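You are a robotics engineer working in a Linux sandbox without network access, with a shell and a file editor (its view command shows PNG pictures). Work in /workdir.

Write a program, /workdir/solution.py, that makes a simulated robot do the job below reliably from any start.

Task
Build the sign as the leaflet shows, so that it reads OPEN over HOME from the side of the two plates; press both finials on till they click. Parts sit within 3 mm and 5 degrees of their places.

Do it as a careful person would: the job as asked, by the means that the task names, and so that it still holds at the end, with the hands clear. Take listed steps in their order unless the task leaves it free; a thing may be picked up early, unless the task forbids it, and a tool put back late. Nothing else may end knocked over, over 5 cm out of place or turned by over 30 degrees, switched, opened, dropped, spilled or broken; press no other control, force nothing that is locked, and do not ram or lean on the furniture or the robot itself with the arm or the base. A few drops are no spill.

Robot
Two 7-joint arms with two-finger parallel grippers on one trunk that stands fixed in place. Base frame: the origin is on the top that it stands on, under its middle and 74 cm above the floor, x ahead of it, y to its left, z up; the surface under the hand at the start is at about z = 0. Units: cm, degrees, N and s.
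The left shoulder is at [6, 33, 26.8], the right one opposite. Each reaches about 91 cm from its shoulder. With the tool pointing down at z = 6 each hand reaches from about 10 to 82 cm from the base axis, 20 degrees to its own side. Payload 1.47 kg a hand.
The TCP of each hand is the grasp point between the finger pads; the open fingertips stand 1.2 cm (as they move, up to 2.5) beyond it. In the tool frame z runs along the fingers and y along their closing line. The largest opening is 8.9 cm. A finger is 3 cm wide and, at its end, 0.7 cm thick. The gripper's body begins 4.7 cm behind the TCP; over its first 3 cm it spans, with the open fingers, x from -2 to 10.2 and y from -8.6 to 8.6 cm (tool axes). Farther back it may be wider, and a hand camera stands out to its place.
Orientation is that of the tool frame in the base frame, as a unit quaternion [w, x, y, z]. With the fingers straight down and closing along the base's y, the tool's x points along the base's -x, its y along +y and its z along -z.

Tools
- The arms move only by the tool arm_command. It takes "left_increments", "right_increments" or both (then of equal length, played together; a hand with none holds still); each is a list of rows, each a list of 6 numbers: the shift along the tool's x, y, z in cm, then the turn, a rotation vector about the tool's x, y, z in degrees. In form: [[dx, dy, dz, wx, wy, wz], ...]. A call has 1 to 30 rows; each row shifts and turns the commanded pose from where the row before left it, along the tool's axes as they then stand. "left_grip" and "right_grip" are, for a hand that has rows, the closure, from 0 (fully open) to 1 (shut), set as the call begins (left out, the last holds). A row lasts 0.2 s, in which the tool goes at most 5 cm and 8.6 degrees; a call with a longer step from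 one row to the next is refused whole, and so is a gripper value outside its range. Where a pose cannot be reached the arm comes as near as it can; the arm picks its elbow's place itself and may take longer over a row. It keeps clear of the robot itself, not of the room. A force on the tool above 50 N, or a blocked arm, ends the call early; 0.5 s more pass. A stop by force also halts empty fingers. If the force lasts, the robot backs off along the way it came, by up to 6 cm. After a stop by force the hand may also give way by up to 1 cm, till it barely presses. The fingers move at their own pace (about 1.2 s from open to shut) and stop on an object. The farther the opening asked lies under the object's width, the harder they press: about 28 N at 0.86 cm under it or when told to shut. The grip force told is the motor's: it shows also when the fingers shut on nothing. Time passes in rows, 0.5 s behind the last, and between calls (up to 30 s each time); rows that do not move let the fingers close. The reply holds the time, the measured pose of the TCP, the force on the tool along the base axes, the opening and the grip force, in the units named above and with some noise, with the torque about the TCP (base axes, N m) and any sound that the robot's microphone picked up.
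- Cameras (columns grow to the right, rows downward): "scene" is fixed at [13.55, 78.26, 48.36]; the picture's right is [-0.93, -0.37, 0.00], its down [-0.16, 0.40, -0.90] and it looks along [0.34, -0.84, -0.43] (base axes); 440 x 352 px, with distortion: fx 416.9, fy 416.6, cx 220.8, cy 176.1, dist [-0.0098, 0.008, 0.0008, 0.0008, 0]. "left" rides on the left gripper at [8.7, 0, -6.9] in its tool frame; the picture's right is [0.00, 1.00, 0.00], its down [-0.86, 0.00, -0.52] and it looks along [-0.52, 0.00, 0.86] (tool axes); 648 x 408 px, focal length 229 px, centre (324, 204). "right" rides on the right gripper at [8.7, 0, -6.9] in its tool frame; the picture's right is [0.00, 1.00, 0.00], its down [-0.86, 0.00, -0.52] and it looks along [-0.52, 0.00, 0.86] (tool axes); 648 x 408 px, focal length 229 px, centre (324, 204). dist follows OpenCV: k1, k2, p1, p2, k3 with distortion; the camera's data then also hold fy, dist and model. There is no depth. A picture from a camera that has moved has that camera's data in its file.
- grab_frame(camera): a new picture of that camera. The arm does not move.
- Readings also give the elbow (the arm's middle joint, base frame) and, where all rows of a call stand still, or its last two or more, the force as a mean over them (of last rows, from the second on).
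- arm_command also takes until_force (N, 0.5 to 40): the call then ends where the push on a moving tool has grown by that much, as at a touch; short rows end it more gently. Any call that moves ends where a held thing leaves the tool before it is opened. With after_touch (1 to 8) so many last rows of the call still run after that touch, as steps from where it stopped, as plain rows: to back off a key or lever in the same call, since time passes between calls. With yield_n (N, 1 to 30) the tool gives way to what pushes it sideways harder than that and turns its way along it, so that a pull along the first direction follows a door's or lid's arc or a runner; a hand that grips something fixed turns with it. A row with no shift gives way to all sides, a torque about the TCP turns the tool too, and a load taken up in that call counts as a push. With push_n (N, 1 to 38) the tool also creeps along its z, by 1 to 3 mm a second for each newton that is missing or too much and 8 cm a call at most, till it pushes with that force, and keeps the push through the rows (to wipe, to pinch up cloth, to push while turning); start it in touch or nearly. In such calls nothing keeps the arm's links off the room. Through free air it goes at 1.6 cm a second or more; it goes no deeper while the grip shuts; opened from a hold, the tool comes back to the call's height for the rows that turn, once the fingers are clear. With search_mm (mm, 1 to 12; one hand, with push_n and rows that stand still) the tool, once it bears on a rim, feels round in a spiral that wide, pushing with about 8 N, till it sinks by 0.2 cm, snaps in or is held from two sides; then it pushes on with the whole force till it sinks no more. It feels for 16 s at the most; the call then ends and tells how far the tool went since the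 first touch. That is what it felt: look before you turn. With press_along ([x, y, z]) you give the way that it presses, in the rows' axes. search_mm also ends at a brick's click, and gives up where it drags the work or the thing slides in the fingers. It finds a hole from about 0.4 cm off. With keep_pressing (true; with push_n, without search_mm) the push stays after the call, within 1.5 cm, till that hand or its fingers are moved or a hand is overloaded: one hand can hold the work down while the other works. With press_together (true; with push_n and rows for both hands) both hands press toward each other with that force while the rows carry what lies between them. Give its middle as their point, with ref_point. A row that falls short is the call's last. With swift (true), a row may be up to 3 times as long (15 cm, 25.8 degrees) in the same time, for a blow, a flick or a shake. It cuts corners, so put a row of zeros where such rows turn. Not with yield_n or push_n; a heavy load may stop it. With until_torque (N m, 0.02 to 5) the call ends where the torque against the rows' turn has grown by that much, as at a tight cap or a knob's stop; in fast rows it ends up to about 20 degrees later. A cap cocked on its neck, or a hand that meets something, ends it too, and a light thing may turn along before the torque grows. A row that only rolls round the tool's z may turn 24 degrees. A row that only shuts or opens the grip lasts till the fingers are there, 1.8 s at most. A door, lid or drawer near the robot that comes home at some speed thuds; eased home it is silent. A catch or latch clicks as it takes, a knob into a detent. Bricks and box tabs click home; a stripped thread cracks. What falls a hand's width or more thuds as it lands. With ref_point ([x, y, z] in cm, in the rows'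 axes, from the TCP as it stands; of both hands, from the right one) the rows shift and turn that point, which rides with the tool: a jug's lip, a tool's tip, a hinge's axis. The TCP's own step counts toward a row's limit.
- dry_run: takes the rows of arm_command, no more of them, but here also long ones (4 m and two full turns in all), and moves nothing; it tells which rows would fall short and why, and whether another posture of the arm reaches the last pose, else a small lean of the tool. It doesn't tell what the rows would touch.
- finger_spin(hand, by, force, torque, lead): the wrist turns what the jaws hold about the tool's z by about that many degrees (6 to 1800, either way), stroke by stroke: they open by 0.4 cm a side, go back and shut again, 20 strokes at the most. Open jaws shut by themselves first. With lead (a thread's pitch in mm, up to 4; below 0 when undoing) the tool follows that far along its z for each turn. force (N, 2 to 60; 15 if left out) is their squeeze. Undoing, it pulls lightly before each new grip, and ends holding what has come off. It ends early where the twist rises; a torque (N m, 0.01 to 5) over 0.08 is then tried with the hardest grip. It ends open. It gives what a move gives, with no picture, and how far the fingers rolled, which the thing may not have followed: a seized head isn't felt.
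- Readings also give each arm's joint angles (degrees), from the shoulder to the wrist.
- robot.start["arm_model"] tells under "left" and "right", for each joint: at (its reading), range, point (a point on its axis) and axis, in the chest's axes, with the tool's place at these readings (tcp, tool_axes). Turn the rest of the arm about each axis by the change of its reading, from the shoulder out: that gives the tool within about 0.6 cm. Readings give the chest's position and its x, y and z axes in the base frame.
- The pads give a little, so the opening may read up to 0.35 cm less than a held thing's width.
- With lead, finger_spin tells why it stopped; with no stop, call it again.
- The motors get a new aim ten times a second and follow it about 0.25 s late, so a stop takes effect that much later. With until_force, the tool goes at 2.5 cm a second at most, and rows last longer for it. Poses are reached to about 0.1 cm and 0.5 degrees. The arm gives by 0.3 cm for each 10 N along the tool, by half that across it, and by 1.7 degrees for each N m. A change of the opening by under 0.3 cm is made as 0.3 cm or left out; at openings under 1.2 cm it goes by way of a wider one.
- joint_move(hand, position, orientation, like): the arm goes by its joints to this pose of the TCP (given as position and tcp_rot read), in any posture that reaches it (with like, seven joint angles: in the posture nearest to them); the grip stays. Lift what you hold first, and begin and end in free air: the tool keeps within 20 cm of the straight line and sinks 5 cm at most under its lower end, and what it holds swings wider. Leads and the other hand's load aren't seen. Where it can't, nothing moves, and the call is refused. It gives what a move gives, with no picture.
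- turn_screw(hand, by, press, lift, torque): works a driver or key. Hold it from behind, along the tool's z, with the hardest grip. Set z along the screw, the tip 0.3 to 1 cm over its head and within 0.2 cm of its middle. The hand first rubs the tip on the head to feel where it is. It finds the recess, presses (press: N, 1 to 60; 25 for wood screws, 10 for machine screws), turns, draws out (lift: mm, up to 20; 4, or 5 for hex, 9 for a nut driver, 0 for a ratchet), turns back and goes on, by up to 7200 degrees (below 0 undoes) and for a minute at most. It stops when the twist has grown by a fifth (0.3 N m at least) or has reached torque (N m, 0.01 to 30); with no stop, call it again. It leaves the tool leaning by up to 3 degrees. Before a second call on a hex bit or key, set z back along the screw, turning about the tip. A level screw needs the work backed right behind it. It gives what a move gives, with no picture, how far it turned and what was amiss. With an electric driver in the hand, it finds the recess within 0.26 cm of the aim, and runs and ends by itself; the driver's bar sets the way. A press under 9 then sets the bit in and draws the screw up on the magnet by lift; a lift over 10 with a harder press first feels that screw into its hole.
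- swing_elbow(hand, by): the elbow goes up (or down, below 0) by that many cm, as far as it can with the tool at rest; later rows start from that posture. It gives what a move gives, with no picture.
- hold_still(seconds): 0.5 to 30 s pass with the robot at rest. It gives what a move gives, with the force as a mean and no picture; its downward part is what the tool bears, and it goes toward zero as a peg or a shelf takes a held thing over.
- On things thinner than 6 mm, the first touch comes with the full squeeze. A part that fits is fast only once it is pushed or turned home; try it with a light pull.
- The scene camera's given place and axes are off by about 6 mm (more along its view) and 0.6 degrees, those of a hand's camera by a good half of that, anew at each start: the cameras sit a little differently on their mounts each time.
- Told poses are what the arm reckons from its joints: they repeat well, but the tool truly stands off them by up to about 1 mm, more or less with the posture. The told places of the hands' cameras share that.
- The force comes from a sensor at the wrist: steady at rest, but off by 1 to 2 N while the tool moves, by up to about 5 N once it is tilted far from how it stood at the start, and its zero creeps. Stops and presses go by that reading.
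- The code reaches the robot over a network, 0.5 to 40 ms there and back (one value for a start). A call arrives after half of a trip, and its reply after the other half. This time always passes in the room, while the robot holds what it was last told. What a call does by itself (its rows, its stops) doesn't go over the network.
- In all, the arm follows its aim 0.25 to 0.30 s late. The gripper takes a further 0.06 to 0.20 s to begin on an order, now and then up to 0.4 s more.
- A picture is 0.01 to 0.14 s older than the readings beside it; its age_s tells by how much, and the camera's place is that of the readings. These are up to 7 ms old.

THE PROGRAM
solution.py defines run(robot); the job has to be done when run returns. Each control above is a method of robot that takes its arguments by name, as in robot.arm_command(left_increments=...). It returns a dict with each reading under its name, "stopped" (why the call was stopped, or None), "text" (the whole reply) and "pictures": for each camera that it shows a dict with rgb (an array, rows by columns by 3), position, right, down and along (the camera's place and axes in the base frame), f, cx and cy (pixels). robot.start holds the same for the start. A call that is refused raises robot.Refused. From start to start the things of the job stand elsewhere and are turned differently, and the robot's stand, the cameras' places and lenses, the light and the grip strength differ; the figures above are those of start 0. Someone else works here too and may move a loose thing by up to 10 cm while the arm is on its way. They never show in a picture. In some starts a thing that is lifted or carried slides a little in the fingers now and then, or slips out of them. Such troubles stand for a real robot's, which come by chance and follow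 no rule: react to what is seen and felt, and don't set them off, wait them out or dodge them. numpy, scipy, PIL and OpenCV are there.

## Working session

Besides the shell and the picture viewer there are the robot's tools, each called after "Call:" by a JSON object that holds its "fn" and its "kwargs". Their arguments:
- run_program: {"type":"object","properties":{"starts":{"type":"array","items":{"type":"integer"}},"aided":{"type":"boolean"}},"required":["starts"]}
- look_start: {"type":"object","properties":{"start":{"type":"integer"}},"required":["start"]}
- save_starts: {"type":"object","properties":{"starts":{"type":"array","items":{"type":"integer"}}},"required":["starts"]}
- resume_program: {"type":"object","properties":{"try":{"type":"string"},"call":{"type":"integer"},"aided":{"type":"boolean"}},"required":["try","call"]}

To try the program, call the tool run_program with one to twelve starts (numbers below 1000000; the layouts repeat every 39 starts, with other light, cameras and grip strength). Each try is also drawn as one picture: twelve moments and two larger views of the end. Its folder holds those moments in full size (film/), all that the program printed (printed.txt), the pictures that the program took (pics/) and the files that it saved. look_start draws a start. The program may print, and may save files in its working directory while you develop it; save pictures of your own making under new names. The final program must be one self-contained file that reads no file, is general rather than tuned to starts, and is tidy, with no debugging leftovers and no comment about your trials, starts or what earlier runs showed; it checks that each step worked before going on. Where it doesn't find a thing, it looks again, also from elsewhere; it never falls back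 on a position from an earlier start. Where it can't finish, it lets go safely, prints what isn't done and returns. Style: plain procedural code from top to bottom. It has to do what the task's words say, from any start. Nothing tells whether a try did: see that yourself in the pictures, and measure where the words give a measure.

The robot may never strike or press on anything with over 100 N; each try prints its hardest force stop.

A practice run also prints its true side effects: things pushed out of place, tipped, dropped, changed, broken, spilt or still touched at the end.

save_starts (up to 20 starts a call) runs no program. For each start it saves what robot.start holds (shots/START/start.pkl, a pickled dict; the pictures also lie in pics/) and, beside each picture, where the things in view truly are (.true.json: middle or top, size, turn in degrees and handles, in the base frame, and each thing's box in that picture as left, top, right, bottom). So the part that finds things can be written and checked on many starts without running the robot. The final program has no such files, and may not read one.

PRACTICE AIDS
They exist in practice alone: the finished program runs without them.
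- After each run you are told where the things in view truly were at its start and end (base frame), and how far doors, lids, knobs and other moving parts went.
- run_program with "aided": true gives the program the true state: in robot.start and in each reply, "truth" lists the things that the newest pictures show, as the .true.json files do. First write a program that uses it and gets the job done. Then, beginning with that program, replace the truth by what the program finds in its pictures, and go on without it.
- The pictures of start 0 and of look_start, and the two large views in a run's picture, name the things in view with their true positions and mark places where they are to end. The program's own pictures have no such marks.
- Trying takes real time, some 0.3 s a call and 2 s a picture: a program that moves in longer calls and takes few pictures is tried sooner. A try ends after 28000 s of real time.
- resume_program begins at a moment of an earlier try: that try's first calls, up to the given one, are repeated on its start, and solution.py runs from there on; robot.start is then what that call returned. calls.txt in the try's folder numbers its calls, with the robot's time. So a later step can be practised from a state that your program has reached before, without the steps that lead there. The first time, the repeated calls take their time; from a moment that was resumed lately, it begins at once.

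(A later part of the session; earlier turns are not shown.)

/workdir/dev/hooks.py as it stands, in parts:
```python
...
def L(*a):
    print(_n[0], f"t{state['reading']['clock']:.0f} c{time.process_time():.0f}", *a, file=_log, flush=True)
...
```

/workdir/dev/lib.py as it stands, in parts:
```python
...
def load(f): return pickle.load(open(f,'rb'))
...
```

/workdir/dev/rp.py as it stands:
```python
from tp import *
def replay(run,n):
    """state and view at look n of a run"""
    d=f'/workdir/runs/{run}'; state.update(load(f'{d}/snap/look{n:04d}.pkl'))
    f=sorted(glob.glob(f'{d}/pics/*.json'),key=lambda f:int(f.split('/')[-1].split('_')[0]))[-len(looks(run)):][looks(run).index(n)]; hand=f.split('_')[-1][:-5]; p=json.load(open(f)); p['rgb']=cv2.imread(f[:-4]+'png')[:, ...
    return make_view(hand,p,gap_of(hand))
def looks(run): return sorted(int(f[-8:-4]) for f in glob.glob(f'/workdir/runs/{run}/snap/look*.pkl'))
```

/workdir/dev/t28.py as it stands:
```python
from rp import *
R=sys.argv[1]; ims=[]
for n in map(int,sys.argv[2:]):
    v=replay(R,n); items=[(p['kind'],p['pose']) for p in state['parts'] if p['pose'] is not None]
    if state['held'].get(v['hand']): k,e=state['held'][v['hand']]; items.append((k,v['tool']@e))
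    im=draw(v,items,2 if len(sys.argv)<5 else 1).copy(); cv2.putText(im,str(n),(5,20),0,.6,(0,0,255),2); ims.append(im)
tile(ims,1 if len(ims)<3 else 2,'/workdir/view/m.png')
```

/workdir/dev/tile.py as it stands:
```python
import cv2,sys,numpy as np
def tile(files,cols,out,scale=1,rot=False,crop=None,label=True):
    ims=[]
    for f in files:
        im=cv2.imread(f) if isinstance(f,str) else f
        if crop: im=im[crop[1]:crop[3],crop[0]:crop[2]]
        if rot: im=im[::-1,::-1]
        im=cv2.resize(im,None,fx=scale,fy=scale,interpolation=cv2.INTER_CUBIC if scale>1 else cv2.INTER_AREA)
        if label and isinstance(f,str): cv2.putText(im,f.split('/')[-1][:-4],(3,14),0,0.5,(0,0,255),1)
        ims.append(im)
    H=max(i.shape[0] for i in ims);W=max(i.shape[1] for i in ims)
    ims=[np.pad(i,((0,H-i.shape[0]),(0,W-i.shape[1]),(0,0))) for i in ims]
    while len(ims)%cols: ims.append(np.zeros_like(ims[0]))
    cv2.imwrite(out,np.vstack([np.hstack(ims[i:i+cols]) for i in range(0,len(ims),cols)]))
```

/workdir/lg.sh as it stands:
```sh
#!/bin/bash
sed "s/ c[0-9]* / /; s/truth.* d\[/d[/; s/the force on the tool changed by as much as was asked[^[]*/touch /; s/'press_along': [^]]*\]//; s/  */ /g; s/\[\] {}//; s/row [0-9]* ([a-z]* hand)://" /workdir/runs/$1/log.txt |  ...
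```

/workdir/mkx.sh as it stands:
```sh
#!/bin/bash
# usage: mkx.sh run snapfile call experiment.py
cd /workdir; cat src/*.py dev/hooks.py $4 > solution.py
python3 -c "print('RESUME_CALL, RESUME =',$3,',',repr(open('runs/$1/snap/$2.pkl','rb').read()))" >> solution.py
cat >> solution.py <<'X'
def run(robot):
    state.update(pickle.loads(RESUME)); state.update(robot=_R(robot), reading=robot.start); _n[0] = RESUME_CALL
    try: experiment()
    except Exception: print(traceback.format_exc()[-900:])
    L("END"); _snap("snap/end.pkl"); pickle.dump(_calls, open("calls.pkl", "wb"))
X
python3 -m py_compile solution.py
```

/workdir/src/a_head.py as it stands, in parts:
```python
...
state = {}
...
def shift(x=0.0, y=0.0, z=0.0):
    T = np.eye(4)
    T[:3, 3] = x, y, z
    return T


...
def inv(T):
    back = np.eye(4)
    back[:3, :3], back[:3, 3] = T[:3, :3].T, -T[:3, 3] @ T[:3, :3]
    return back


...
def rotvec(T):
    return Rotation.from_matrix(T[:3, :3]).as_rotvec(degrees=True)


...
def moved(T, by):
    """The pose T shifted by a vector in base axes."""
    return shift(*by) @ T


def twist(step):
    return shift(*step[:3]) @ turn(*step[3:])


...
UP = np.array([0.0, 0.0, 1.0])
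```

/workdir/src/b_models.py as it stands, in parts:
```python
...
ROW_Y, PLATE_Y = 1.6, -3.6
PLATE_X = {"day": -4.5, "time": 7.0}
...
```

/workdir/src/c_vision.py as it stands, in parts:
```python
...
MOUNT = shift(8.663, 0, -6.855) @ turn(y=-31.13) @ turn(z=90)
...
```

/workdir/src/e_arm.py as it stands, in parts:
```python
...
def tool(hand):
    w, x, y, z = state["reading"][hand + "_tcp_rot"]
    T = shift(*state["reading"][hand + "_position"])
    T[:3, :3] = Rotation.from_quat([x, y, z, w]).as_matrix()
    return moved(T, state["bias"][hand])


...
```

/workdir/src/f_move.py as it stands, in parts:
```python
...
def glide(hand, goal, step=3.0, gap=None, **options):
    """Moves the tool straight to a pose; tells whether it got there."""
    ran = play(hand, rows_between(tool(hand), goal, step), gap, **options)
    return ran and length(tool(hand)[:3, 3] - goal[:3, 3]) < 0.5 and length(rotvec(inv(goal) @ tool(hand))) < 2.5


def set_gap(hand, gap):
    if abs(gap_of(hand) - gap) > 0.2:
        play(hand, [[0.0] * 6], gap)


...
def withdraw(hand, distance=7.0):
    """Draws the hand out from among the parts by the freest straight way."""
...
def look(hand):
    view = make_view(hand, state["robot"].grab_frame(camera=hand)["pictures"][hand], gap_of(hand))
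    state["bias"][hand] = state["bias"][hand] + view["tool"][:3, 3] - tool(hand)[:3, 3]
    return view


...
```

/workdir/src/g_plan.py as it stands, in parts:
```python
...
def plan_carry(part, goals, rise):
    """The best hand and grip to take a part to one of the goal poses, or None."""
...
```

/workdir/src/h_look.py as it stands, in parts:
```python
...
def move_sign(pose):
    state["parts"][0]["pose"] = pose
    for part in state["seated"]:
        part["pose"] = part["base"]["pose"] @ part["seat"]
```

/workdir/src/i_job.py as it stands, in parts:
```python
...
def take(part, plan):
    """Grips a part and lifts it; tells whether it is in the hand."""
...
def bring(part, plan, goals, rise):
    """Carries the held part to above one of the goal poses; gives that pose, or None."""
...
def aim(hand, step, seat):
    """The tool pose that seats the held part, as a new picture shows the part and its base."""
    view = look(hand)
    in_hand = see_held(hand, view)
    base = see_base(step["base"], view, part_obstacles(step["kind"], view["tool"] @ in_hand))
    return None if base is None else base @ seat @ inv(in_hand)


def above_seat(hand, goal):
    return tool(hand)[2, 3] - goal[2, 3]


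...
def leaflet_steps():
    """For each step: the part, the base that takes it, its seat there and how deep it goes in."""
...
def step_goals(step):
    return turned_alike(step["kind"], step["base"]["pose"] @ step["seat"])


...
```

View /workdir/view/m.png

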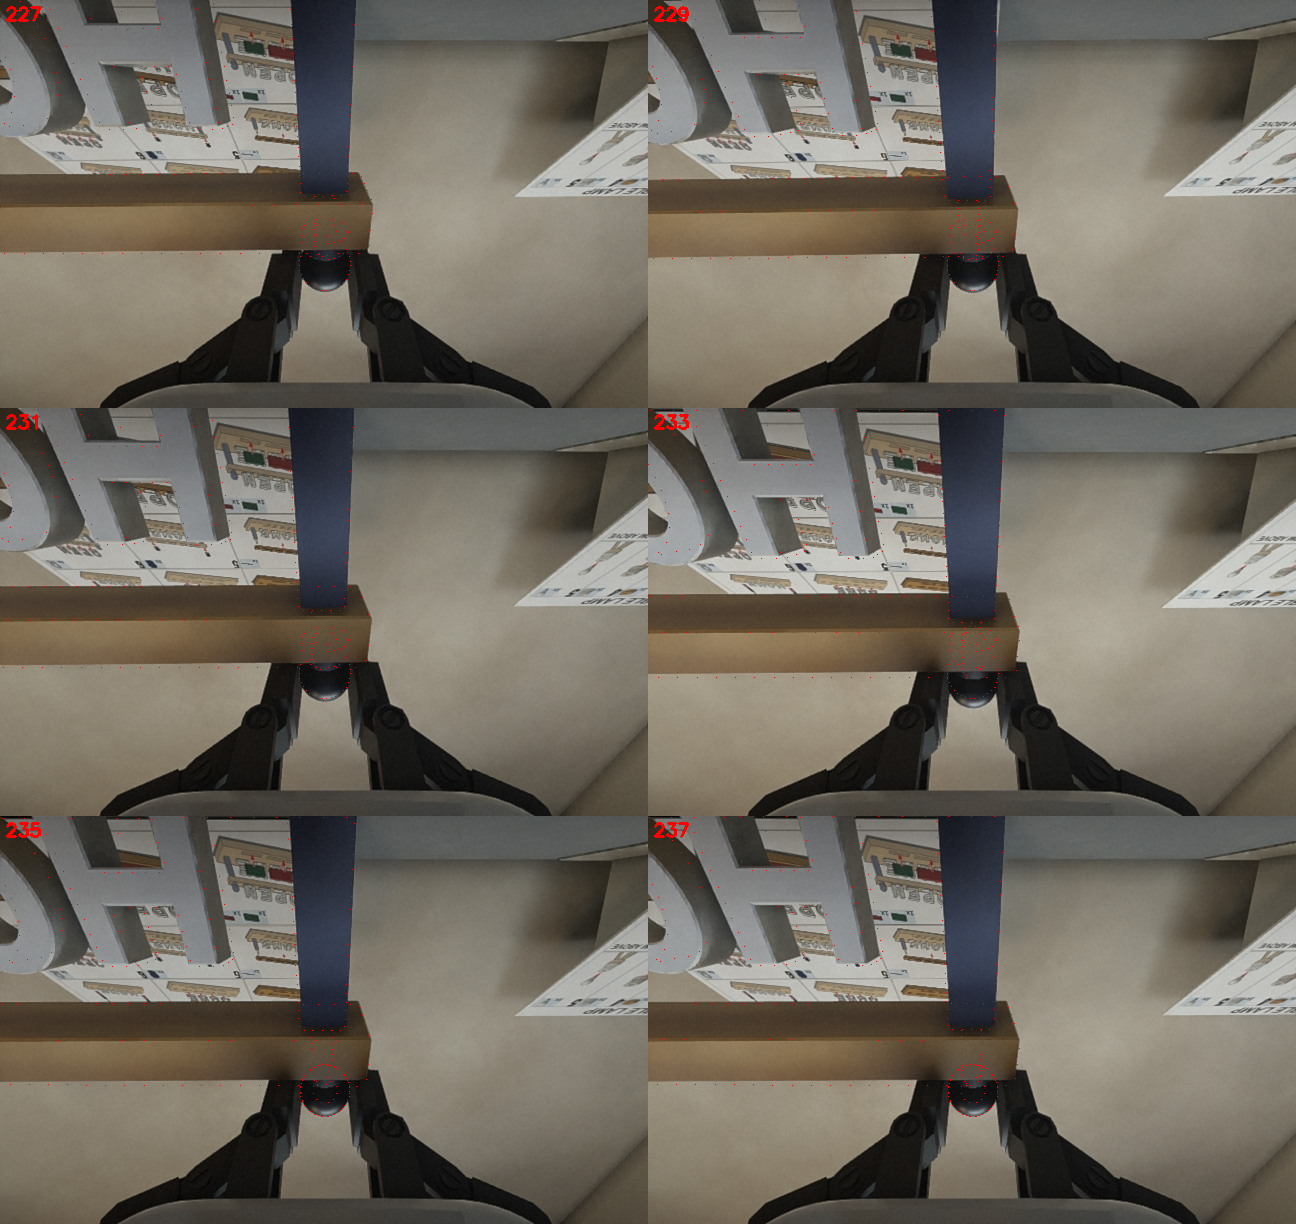

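```bash
cd /workdir && tail -3 runs/015_start4/log.txt | cut -c1-200; cat > dev/x1.py <<'E'
def experiment():
    for step in leaflet_steps()[-2:]:
        rise = 3
        part = [p for p in state["parts"] if p["kind"] == step["kind"]][0]
        plan = plan_carry(part, step_goals(step), rise)
        if not take(part, plan): return
        hand = plan["hand"]
        goal = bring(part, plan, step_goals(step), rise)
        seat = inv(step["base"]["pose"]) @ goal
        for height in (1.3, 0.4, 0.12):
            goal = aim(hand, step, seat)
            glide(hand, moved(goal, (0.55 + height) * UP), 0.5)
        glide(hand, moved(goal, -0.4 * UP), 0.2, until_force=4)
        above_seat(hand, goal)
        aim(hand, step, seat)
        set_gap(hand, 2.2)
        look(hand)
        state["held"][hand] = None
        glide(hand, tool(hand) @ shift(z=-1), 0.5); look(hand)
        glide(hand, tool(hand) @ shift(z=-3), 1); look(hand)
        L([(t["name"], t["centre"], t["yaw"], t["tilt"]) for t in state["truth"] if "plate" in t["name"]])
        part.update(base=step["base"], seat=shift(PLATE_X[step["kind"]], PLATE_Y, 1.4)); state["seated"].append(part); move_sign(state["parts"][0]["pose"])
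        withdraw(hand)
E
./mkx.sh 015_start4 end 391 dev/x1.py
```

```text
386 t618 c44 above_seat [0.04 0.02 0.06]
389 t620 c44 insert N True
391 t626 c44 END
```

Call:
{"fn": "resume_program", "kwargs": {"try": "015_start4", "call": 391, "aided": true}}

```text
start 4: the program ran to its end; ended at 696 s after 54 calls; force stops 0; side effects: none; picture: runs/017_start4/film.png
truly, at the start (base frame, cm): sign plinth middle [39.1, -2.0, 1.5], turned -89.0 degrees; letter rail middle [13.3, -7.6, 1.1], turned 93.0 degrees; block letter middle [50.4, -7.4, 3.4], turned 175.0 degrees; block letter middle [30.8, 34.1, 3.4], turned 42.0 degrees; block letter middle [22.8, 5.1, 3.4], turned -48.0 degrees; block letter middle [14.5, 15.0, 3.4], turned -113.0 degrees; block letter middle [51.0, 8.8, 3.4], turned -91.0 degrees; block letter middle [31.6, 20.2, 3.4], turned 41.0 degrees; block letter middle [20.6, 35.7, 3.4], turned -139.0 degrees; block letter middle [27.5, -11.2, 3.4], turned -16.0 degrees; sign post middle [39.3, -32.8, 0.9], turned 92.0 degrees; sign post middle [50.1, -34.1, 0.9], turned 104.0 degrees; day plate middle [34.0, -34.8, 1.8], turned 86.0 degrees; time plate middle [26.5, -28.7, 1.8], turned 64.0 degrees; ball finial middle [49.3, -14.7, 1.3], turned 122.0 degrees; ball finial middle [62.4, -37.6, 1.3], turned 122.0 degrees
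truly, at the end (base frame, cm): sign plinth middle [39.1, -2.0, 1.5], turned -89.0 degrees; letter rail middle [40.7, -1.9, 11.9], turned -89.0 degrees; block letter middle [40.6, 7.3, 4.8], turned -89.0 degrees; block letter middle [40.7, 7.4, 14.8], turned -89.0 degrees; block letter middle [40.7, -5.0, 4.8], turned -89.0 degrees; block letter middle [40.8, -11.2, 4.8], turned -89.0 degrees; block letter middle [40.7, 1.6, 5.4], turned -89.0 degrees; block letter middle [40.7, 1.2, 14.8], turned -89.0 degrees; block letter middle [40.8, -5.0, 14.8], turned -90.0 degrees; block letter middle [40.9, -11.2, 14.8], turned -90.0 degrees; sign post middle [40.5, 13.1, 7.9], turned 1.0 degrees; sign post middle [40.8, -16.9, 7.9], turned -180.0 degrees; day plate middle [34.9, 2.5, 4.3], turned 91.0 degrees; time plate middle [35.0, -9.0, 4.3], turned 91.0 degrees; ball finial middle [40.8, -16.9, 14.9], turned -13.0 degrees; ball finial middle [40.5, 13.1, 14.9], turned -179.0 degrees
```

```bash
cd /workdir && ./lg.sh 017_start4 190 | grep -v still_; cd dev; python3 t28.py 017_start4 $(ls ../runs/017_start4/snap | grep look | sed 's/look0//; s/.pkl//' | sed -n '5p;7p;8p;10p;17p;20p')
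```

```text
391 t626 plan_carry day right cost 4.0 grip [ 0. -0. 4.99][-180. -0. 0.] out [0. 0. 8.]
400 t642 see_held 0.86 vs prior [-0.02 0. -0.02][-0. -0.29 0.11] at [-0.02 0. 5.07][180. 0.2 0.5] d[0.13 0.02 0.05] yaw 86.0 tilt 0
400 t642 take day True
405 t652 see_held 0.81 vs prior [-0.02 0. -0.03][-0.01 -0.23 0.03] at [-0.02 0. 5.06][180. 0. 0.4] d[ 0.1 -0.02 -0.02] yaw 90.0 tilt 17
405 t652 see_sign 0.50 of 2794 [-0.08 -0.18 0.01][-0.1 -0.1 0.3]
405 t652 aim miss [0.04 0. 3.09] [-0.14 -0.17 -0.42]
407 t653 see_held 0.79 vs prior [-0.02 -0. -0.04][-0.01 -0.18 0.05] at [-0.02 -0. 5.05][180. 0.1 0.3] d[0.11 0.05 0.04] yaw 91.0 tilt 17
407 t653 see_sign 0.53 of 2500 [-0. 0.02 0.01][ 0. -0.1 0. ]
407 t653 aim miss [ 0.04 -0.01 1.85] [0.3 0.2 0.03]
409 t655 see_held 0.75 vs prior [-0.04 0.01 -0.01][-0.02 -0.34 0.05] at [-0.04 0.01 5.08][180. 0.1 0.5] d[0.1 0. 0.01] yaw 91.0 tilt 17
409 t655 see_sign 0.59 of 2214 [0. 0.02 0.03][ 0.1 -0.1 -0. ]
409 t655 aim miss [-0.07 -0.02 0.95] [-0.29 -0.04 0. ]
411 t656 arm_command r {'until_force': 4} stop:  touch [33.92, 2.48, 7.92] F [0.9, -0.5, 0.2] gap 1.58 [] {'stopped in row 5 (right hand)': "the force on the tool changed by as much as was a
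411 t657 above_seat [ 0.04 -0.02 0.38]
412 t657 see_held 0.75 vs prior [-0.05 0. -0.02][-0.04 -0.31 0.02] at [-0.05 0. 5.07][180. 0. 0.5] d[0.13 0.06 0.01] yaw 91.0 tilt 17
412 t657 see_sign 0.60 of 2155 [-0.02 0.03 -0.03][ 0.1 -0.1 0.2]
412 t657 aim miss [-0.01 -0.01 0.4 ] [0.17 0.01 0.02]
418 t662 [('day plate', [34.9, 2.5, 4.3], 91.0, 21), ('time plate', [26.5, -28.7, 1.8], 64.0, 0)]
419 t664 plan_carry time right cost 4.1 grip [0.18 0. 5.31][178.5 -0. -23.5] out [0. 0. 8.]
428 t676 see_held 0.75 vs prior [-0.07 0.02 -0.02][ 0.02 -0.18 0.09] at [1.13 0.02 5.15][-178.5 -0.1 23.2] d[ 0.11 0.06 -0.02] yaw 64.0 tilt 0
428 t676 take time True
431 t683 see_held 0.76 vs prior [-0.07 0.01 0. ][ 0.02 -0.79 0.03] at [1.12 0.01 5.18][-178.6 -0.1 22.3] d[0.07 0.07 0.05] yaw 90.0 tilt 17
431 t683 see_sign 0.50 of 3056 [-0.04 0.01 0. ][0.1 0.2 0. ]
431 t683 aim miss [-0.08 0.13 3.05] [-1.04 -0.16 -0.16]
433 t685 see_held 0.80 vs prior [-0.08 0.01 0.01][ 0.04 -0.76 0.05] at [1.12 0.01 5.18][-178.6 -0.1 22.3] d[0.13 0.1 0.05] yaw 91.0 tilt 17
433 t685 see_sign 0.48 of 2805 [0.02 0.01 0.04][-0. 0.1 -0.1]
433 t685 aim miss [-0.04 -0.07 1.8 ] [0.39 0.09 0.03]
435 t686 see_held 0.81 vs prior [-0.1 0.01 0.03][ 0.04 -0.85 0.07] at [1.1 0.01 5.2 ][-178.6 -0.1 22.2] d[0.07 0.06 0.07] yaw 91.0 tilt 17
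435 t686 see_sign 0.46 of 2718 [-0.01 0.02 0.02][ 0. 0.1 -0.1]
435 t686 aim miss [ 0.01 -0.02 1. ] [-0.21 -0.04 -0.09]
437 t687 arm_command r {'until_force': 4} stop:  touch [33.98, -8.83, 8.17] F [0.1, -0.2, -0.1] gap 1.58 [] {'stopped in row 4 (right hand)': "the force on the tool changed by as much as was
437 t689 above_seat [-0. -0.01 0.37]
438 t689 see_held 0.65 vs prior [-0.08 0.01 0.01][ 0.01 -0.75 0.07] at [1.12 0.01 5.19][-178.6 -0.1 22.3] d[0.07 0.03 0.06] yaw 91.0 tilt 17
438 t689 see_sign 0.42 of 2649 [ 0.03 -0.01 0.02][-0. -0. 0.1]
438 t689 aim miss [0.01 0.01 0.39] [0.08 0. 0.02]
444 t693 [('day plate', [34.9, 2.5, 4.3], 91.0, 21), ('time plate', [35.0, -9.0, 4.3], 91.0, 22)]
445 t696 END
```

View /workdir/view/m.png

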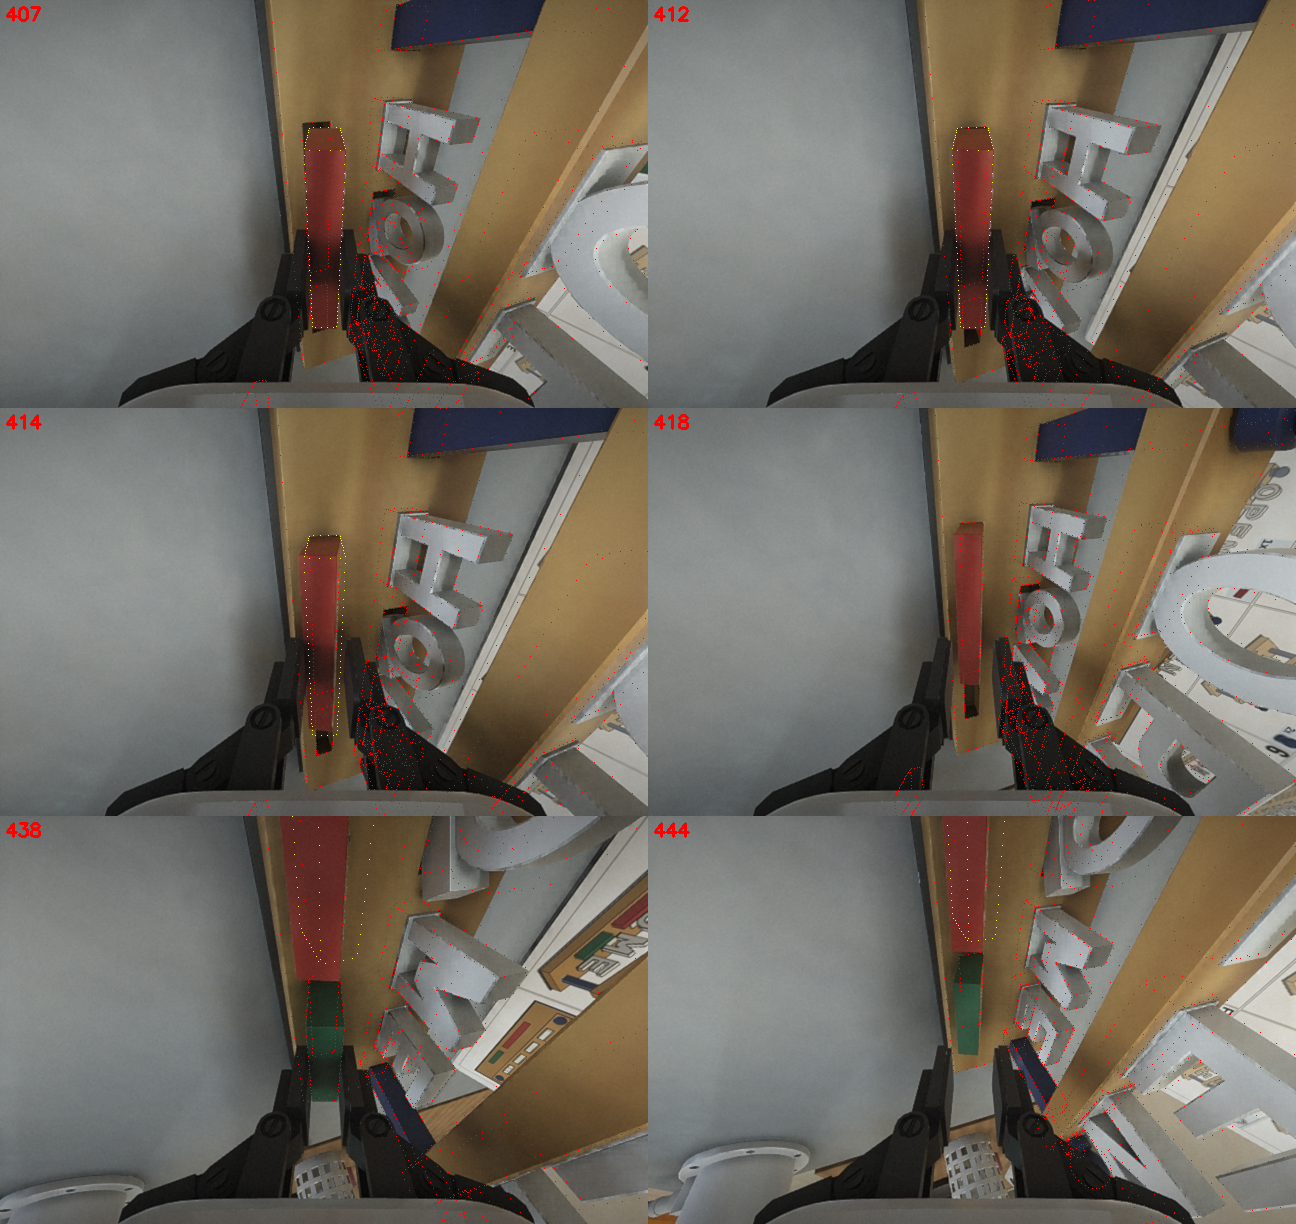

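```bash
cd /workdir/dev && export OMP_NUM_THREADS=1 OPENBLAS_NUM_THREADS=1 && cat > t30.py <<'E'
from lib import *
def pose(r,h):
    w,x,y,z=r[h+'_tcp_rot']; T=shift(*r[h+'_position']); T[:3,:3]=Rotation.from_quat([x,y,z,w]).as_matrix(); return T
C=load(f'/workdir/runs/{sys.argv[1]}/calls.pkl'); cmd={}; 
for i,(k,a,r,p) in enumerate(C[int(sys.argv[2]):int(sys.argv[3])]):
    if k=='joint_move':
        h=a['hand']; cmd[h]=pose({h+'_tcp_rot':a['orientation'],h+'_position':a['position']},h); m=pose(r,h); print('JM',m[:3,3]-cmd[h][:3,3],rotvec(m@inv(cmd[h])).round(2)); cmd[h]=cmd[h]
    elif k=='arm_command':
        h='left' if 'left_increments' in a else 'right'
        if h not in cmd: continue
        for row in a[h+'_increments']: cmd[h]=cmd[h]@twist(row)
        m=pose(r,h); print('  ',len(a[h+'_increments']),'stop' if r['stopped'] else '',m[:3,3]-cmd[h][:3,3],rotvec(m@inv(cmd[h])).round(2))
        if r['stopped']: cmd[h]=m
    else:
        h=a['camera']; q=p[h]; told=np.eye(4); told[:3,:3]=np.c_[q['right'],q['down'],q['along']]; told[:3,3]=q['position']; m=told@inv(MOUNT)
        if h in cmd: print('      pic',m[:3,3]-cmd[h][:3,3],rotvec(m@inv(cmd[h])).round(2))
E
python3 t30.py 015_start4 83 150
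```

```text
JM [-0.04  -0.017  0.02 ] [ 0.06 -0.04  0.18]
JM [-0.02  -0.007  0.025] [ 0.08 -0.01 -0.07]
      pic [-0.144  0.036 -0.004] [ 0.05 -0.04  0.06]
   4  [-0.018 -0.005 -0.019] [ 0.16 -0.02  0.19]
      pic [-0.144  0.029 -0.03 ] [ 0.13 -0.04  0.33]
   3  [-0.054 -0.019  0.036] [ 0.27 -0.1  -0.07]
   1  [-0.064 -0.019  0.016] [ 0.26 -0.12  0.08]
   6  [-0.061  0.015  0.066] [ 0.12 -0.03 -0.08]
      pic [-0.16   0.045  0.049] [ 0.18 -0.02  0.05]
JM [-0.041  0.018 -0.1  ] [ 0.1  -0.12  0.05]
JM [0.003 0.002 0.05 ] [0.14 0.32 0.13]
JM [0.003 0.082 0.019] [0.14 0.15 0.15]
      pic [-0.089  0.132 -0.025] [0.03 0.27 0.15]
   3  [-0.067  0.025 -0.045] [-0.14  0.1   0.22]
      pic [-0.115  0.084 -0.025] [-0.08  0.1   0.31]
   2  [0.007 0.027 0.002] [-0.15  0.11 -0.18]
      pic [-0.077  0.08   0.04 ] [-0.19  0.12 -0.17]
   1  [0.025 0.02  0.022] [ 0.09 -0.01 -0.15]
   11 stop [0.024 0.018 0.423] [ 0.33 -0.13 -0.11]
   1  [0. 0. 0.] [0. 0. 0.]
   5  [-0.03  0.03 -0.03] [-0.08  0.08 -0.01]
      pic [-0.078  0.095 -0.044] [-0.05  0.05  0.09]
   1  [-0.01  0.04 -0.03] [0. 0. 0.]
JM [-0.02   0.077  0.01 ] [ 0.08 -0.21  0.08]
JM [-0.07   0.017  0.061] [ 0.08 -0.21  0.08]
      pic [-0.147  0.032  0.06 ] [ 0.05 -0.18  0.21]
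   4  [-0.056  0.022 -0.009] [ 0.15 -0.07 -0.15]
      pic [-0.1    0.068  0.033] [ 0.12  0.05 -0.04]
   3  [-0.046 -0.023  0.024] [ 0.17  0.19 -0.29]
   1  [-0.036 -0.043  0.014] [0.17 0.19 0.29]
   6  [ 0.01   0.023 -0.036] [-0.04  0.11  0.29]
      pic [-0.044  0.073  0.004] [-0.07  0.05  0.33]
JM [-0.035  0.009  0.01 ] [-0.29 -0.04  0.09]
JM [-0.062  0.02   0.02 ] [-0.08 -0.08  0.02]
JM [-0.062  0.02  -0.061] [-0.24 -0.08  0.02]
      pic [-0.155  0.092 -0.052] [-0.17 -0.11  0.13]
   3  [-0.046  0.054  0.018] [-0.07 -0.3   0.03]
      pic [-0.158  0.093  0.021] [-0.17 -0.34  0.13]
   2  [-0.029  0.051 -0.028] [ 0.33 -0.02  0.04]
      pic [-0.118  0.072 -0.016] [ 0.25 -0.01  0.08]
   1  [-0.042  0.103  0.06 ] [-0.16 -0.12 -0.05]
   12 stop [-0.011  0.107  0.498] [-0.08 -0.13 -0.06]
   1  [ 0.    0.   -0.01] [0. 0. 0.]
   5  [-0.02 -0.07  0.01] [0. 0. 0.]
      pic [-0.108 -0.035 -0.006] [0.   0.05 0.07]
JM [-0.115 -0.027  0.111] [0.06 0.16 0.12]
JM [ 0.018  0.055 -0.031] [-0.01 -0.11  0.04]
JM [-0.021  0.011  0.04 ] [-0.05 -0.13  0.16]
      pic [-0.057 -0.004  0.036] [-0.01 -0.1   0.25]
   4  [-0.08   0.024  0.046] [-0.1  -0.21  0.23]
      pic [-0.085 -0.008  0.034] [-0.15 -0.15  0.23]
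   3  [0.008 0.016 0.003] [-0.2  -0.15  0.25]
   1  [0.008 0.016 0.003] [-0.12 -0.13  0.12]
   6  [-0.04   0.003 -0.017] [-0.12 -0.13  0.12]
      pic [-0.054 -0.027 -0.024] [-0.2  -0.12  0.2 ]
JM [0.023 0.009 0.03 ] [ 0.04  0.04 -0.02]
JM [-0.02   0.016 -0.03 ] [ 0.1   0.14 -0.21]
JM [ 0.06  -0.054  0.002] [ 0.08  0.12 -0.28]
      pic [ 0.006 -0.08  -0.029] [ 0.1   0.09 -0.16]
   3  [0.013 0.018 0.008] [ 0.21 -0.   -0.18]
      pic [-0.023 -0.032 -0.003] [ 0.09 -0.03 -0.08]
   2  [-0.015 -0.062 -0.042] [-0.21  0.21  0.04]
      pic [-0.043 -0.075 -0.03 ] [-0.3   0.2   0.12]
   1  [ 0.014 -0.01  -0.022] [-0.06  0.03  0.22]
   11 stop [0.073 0.031 1.829] [ 0.16 -0.07  0.37]
```

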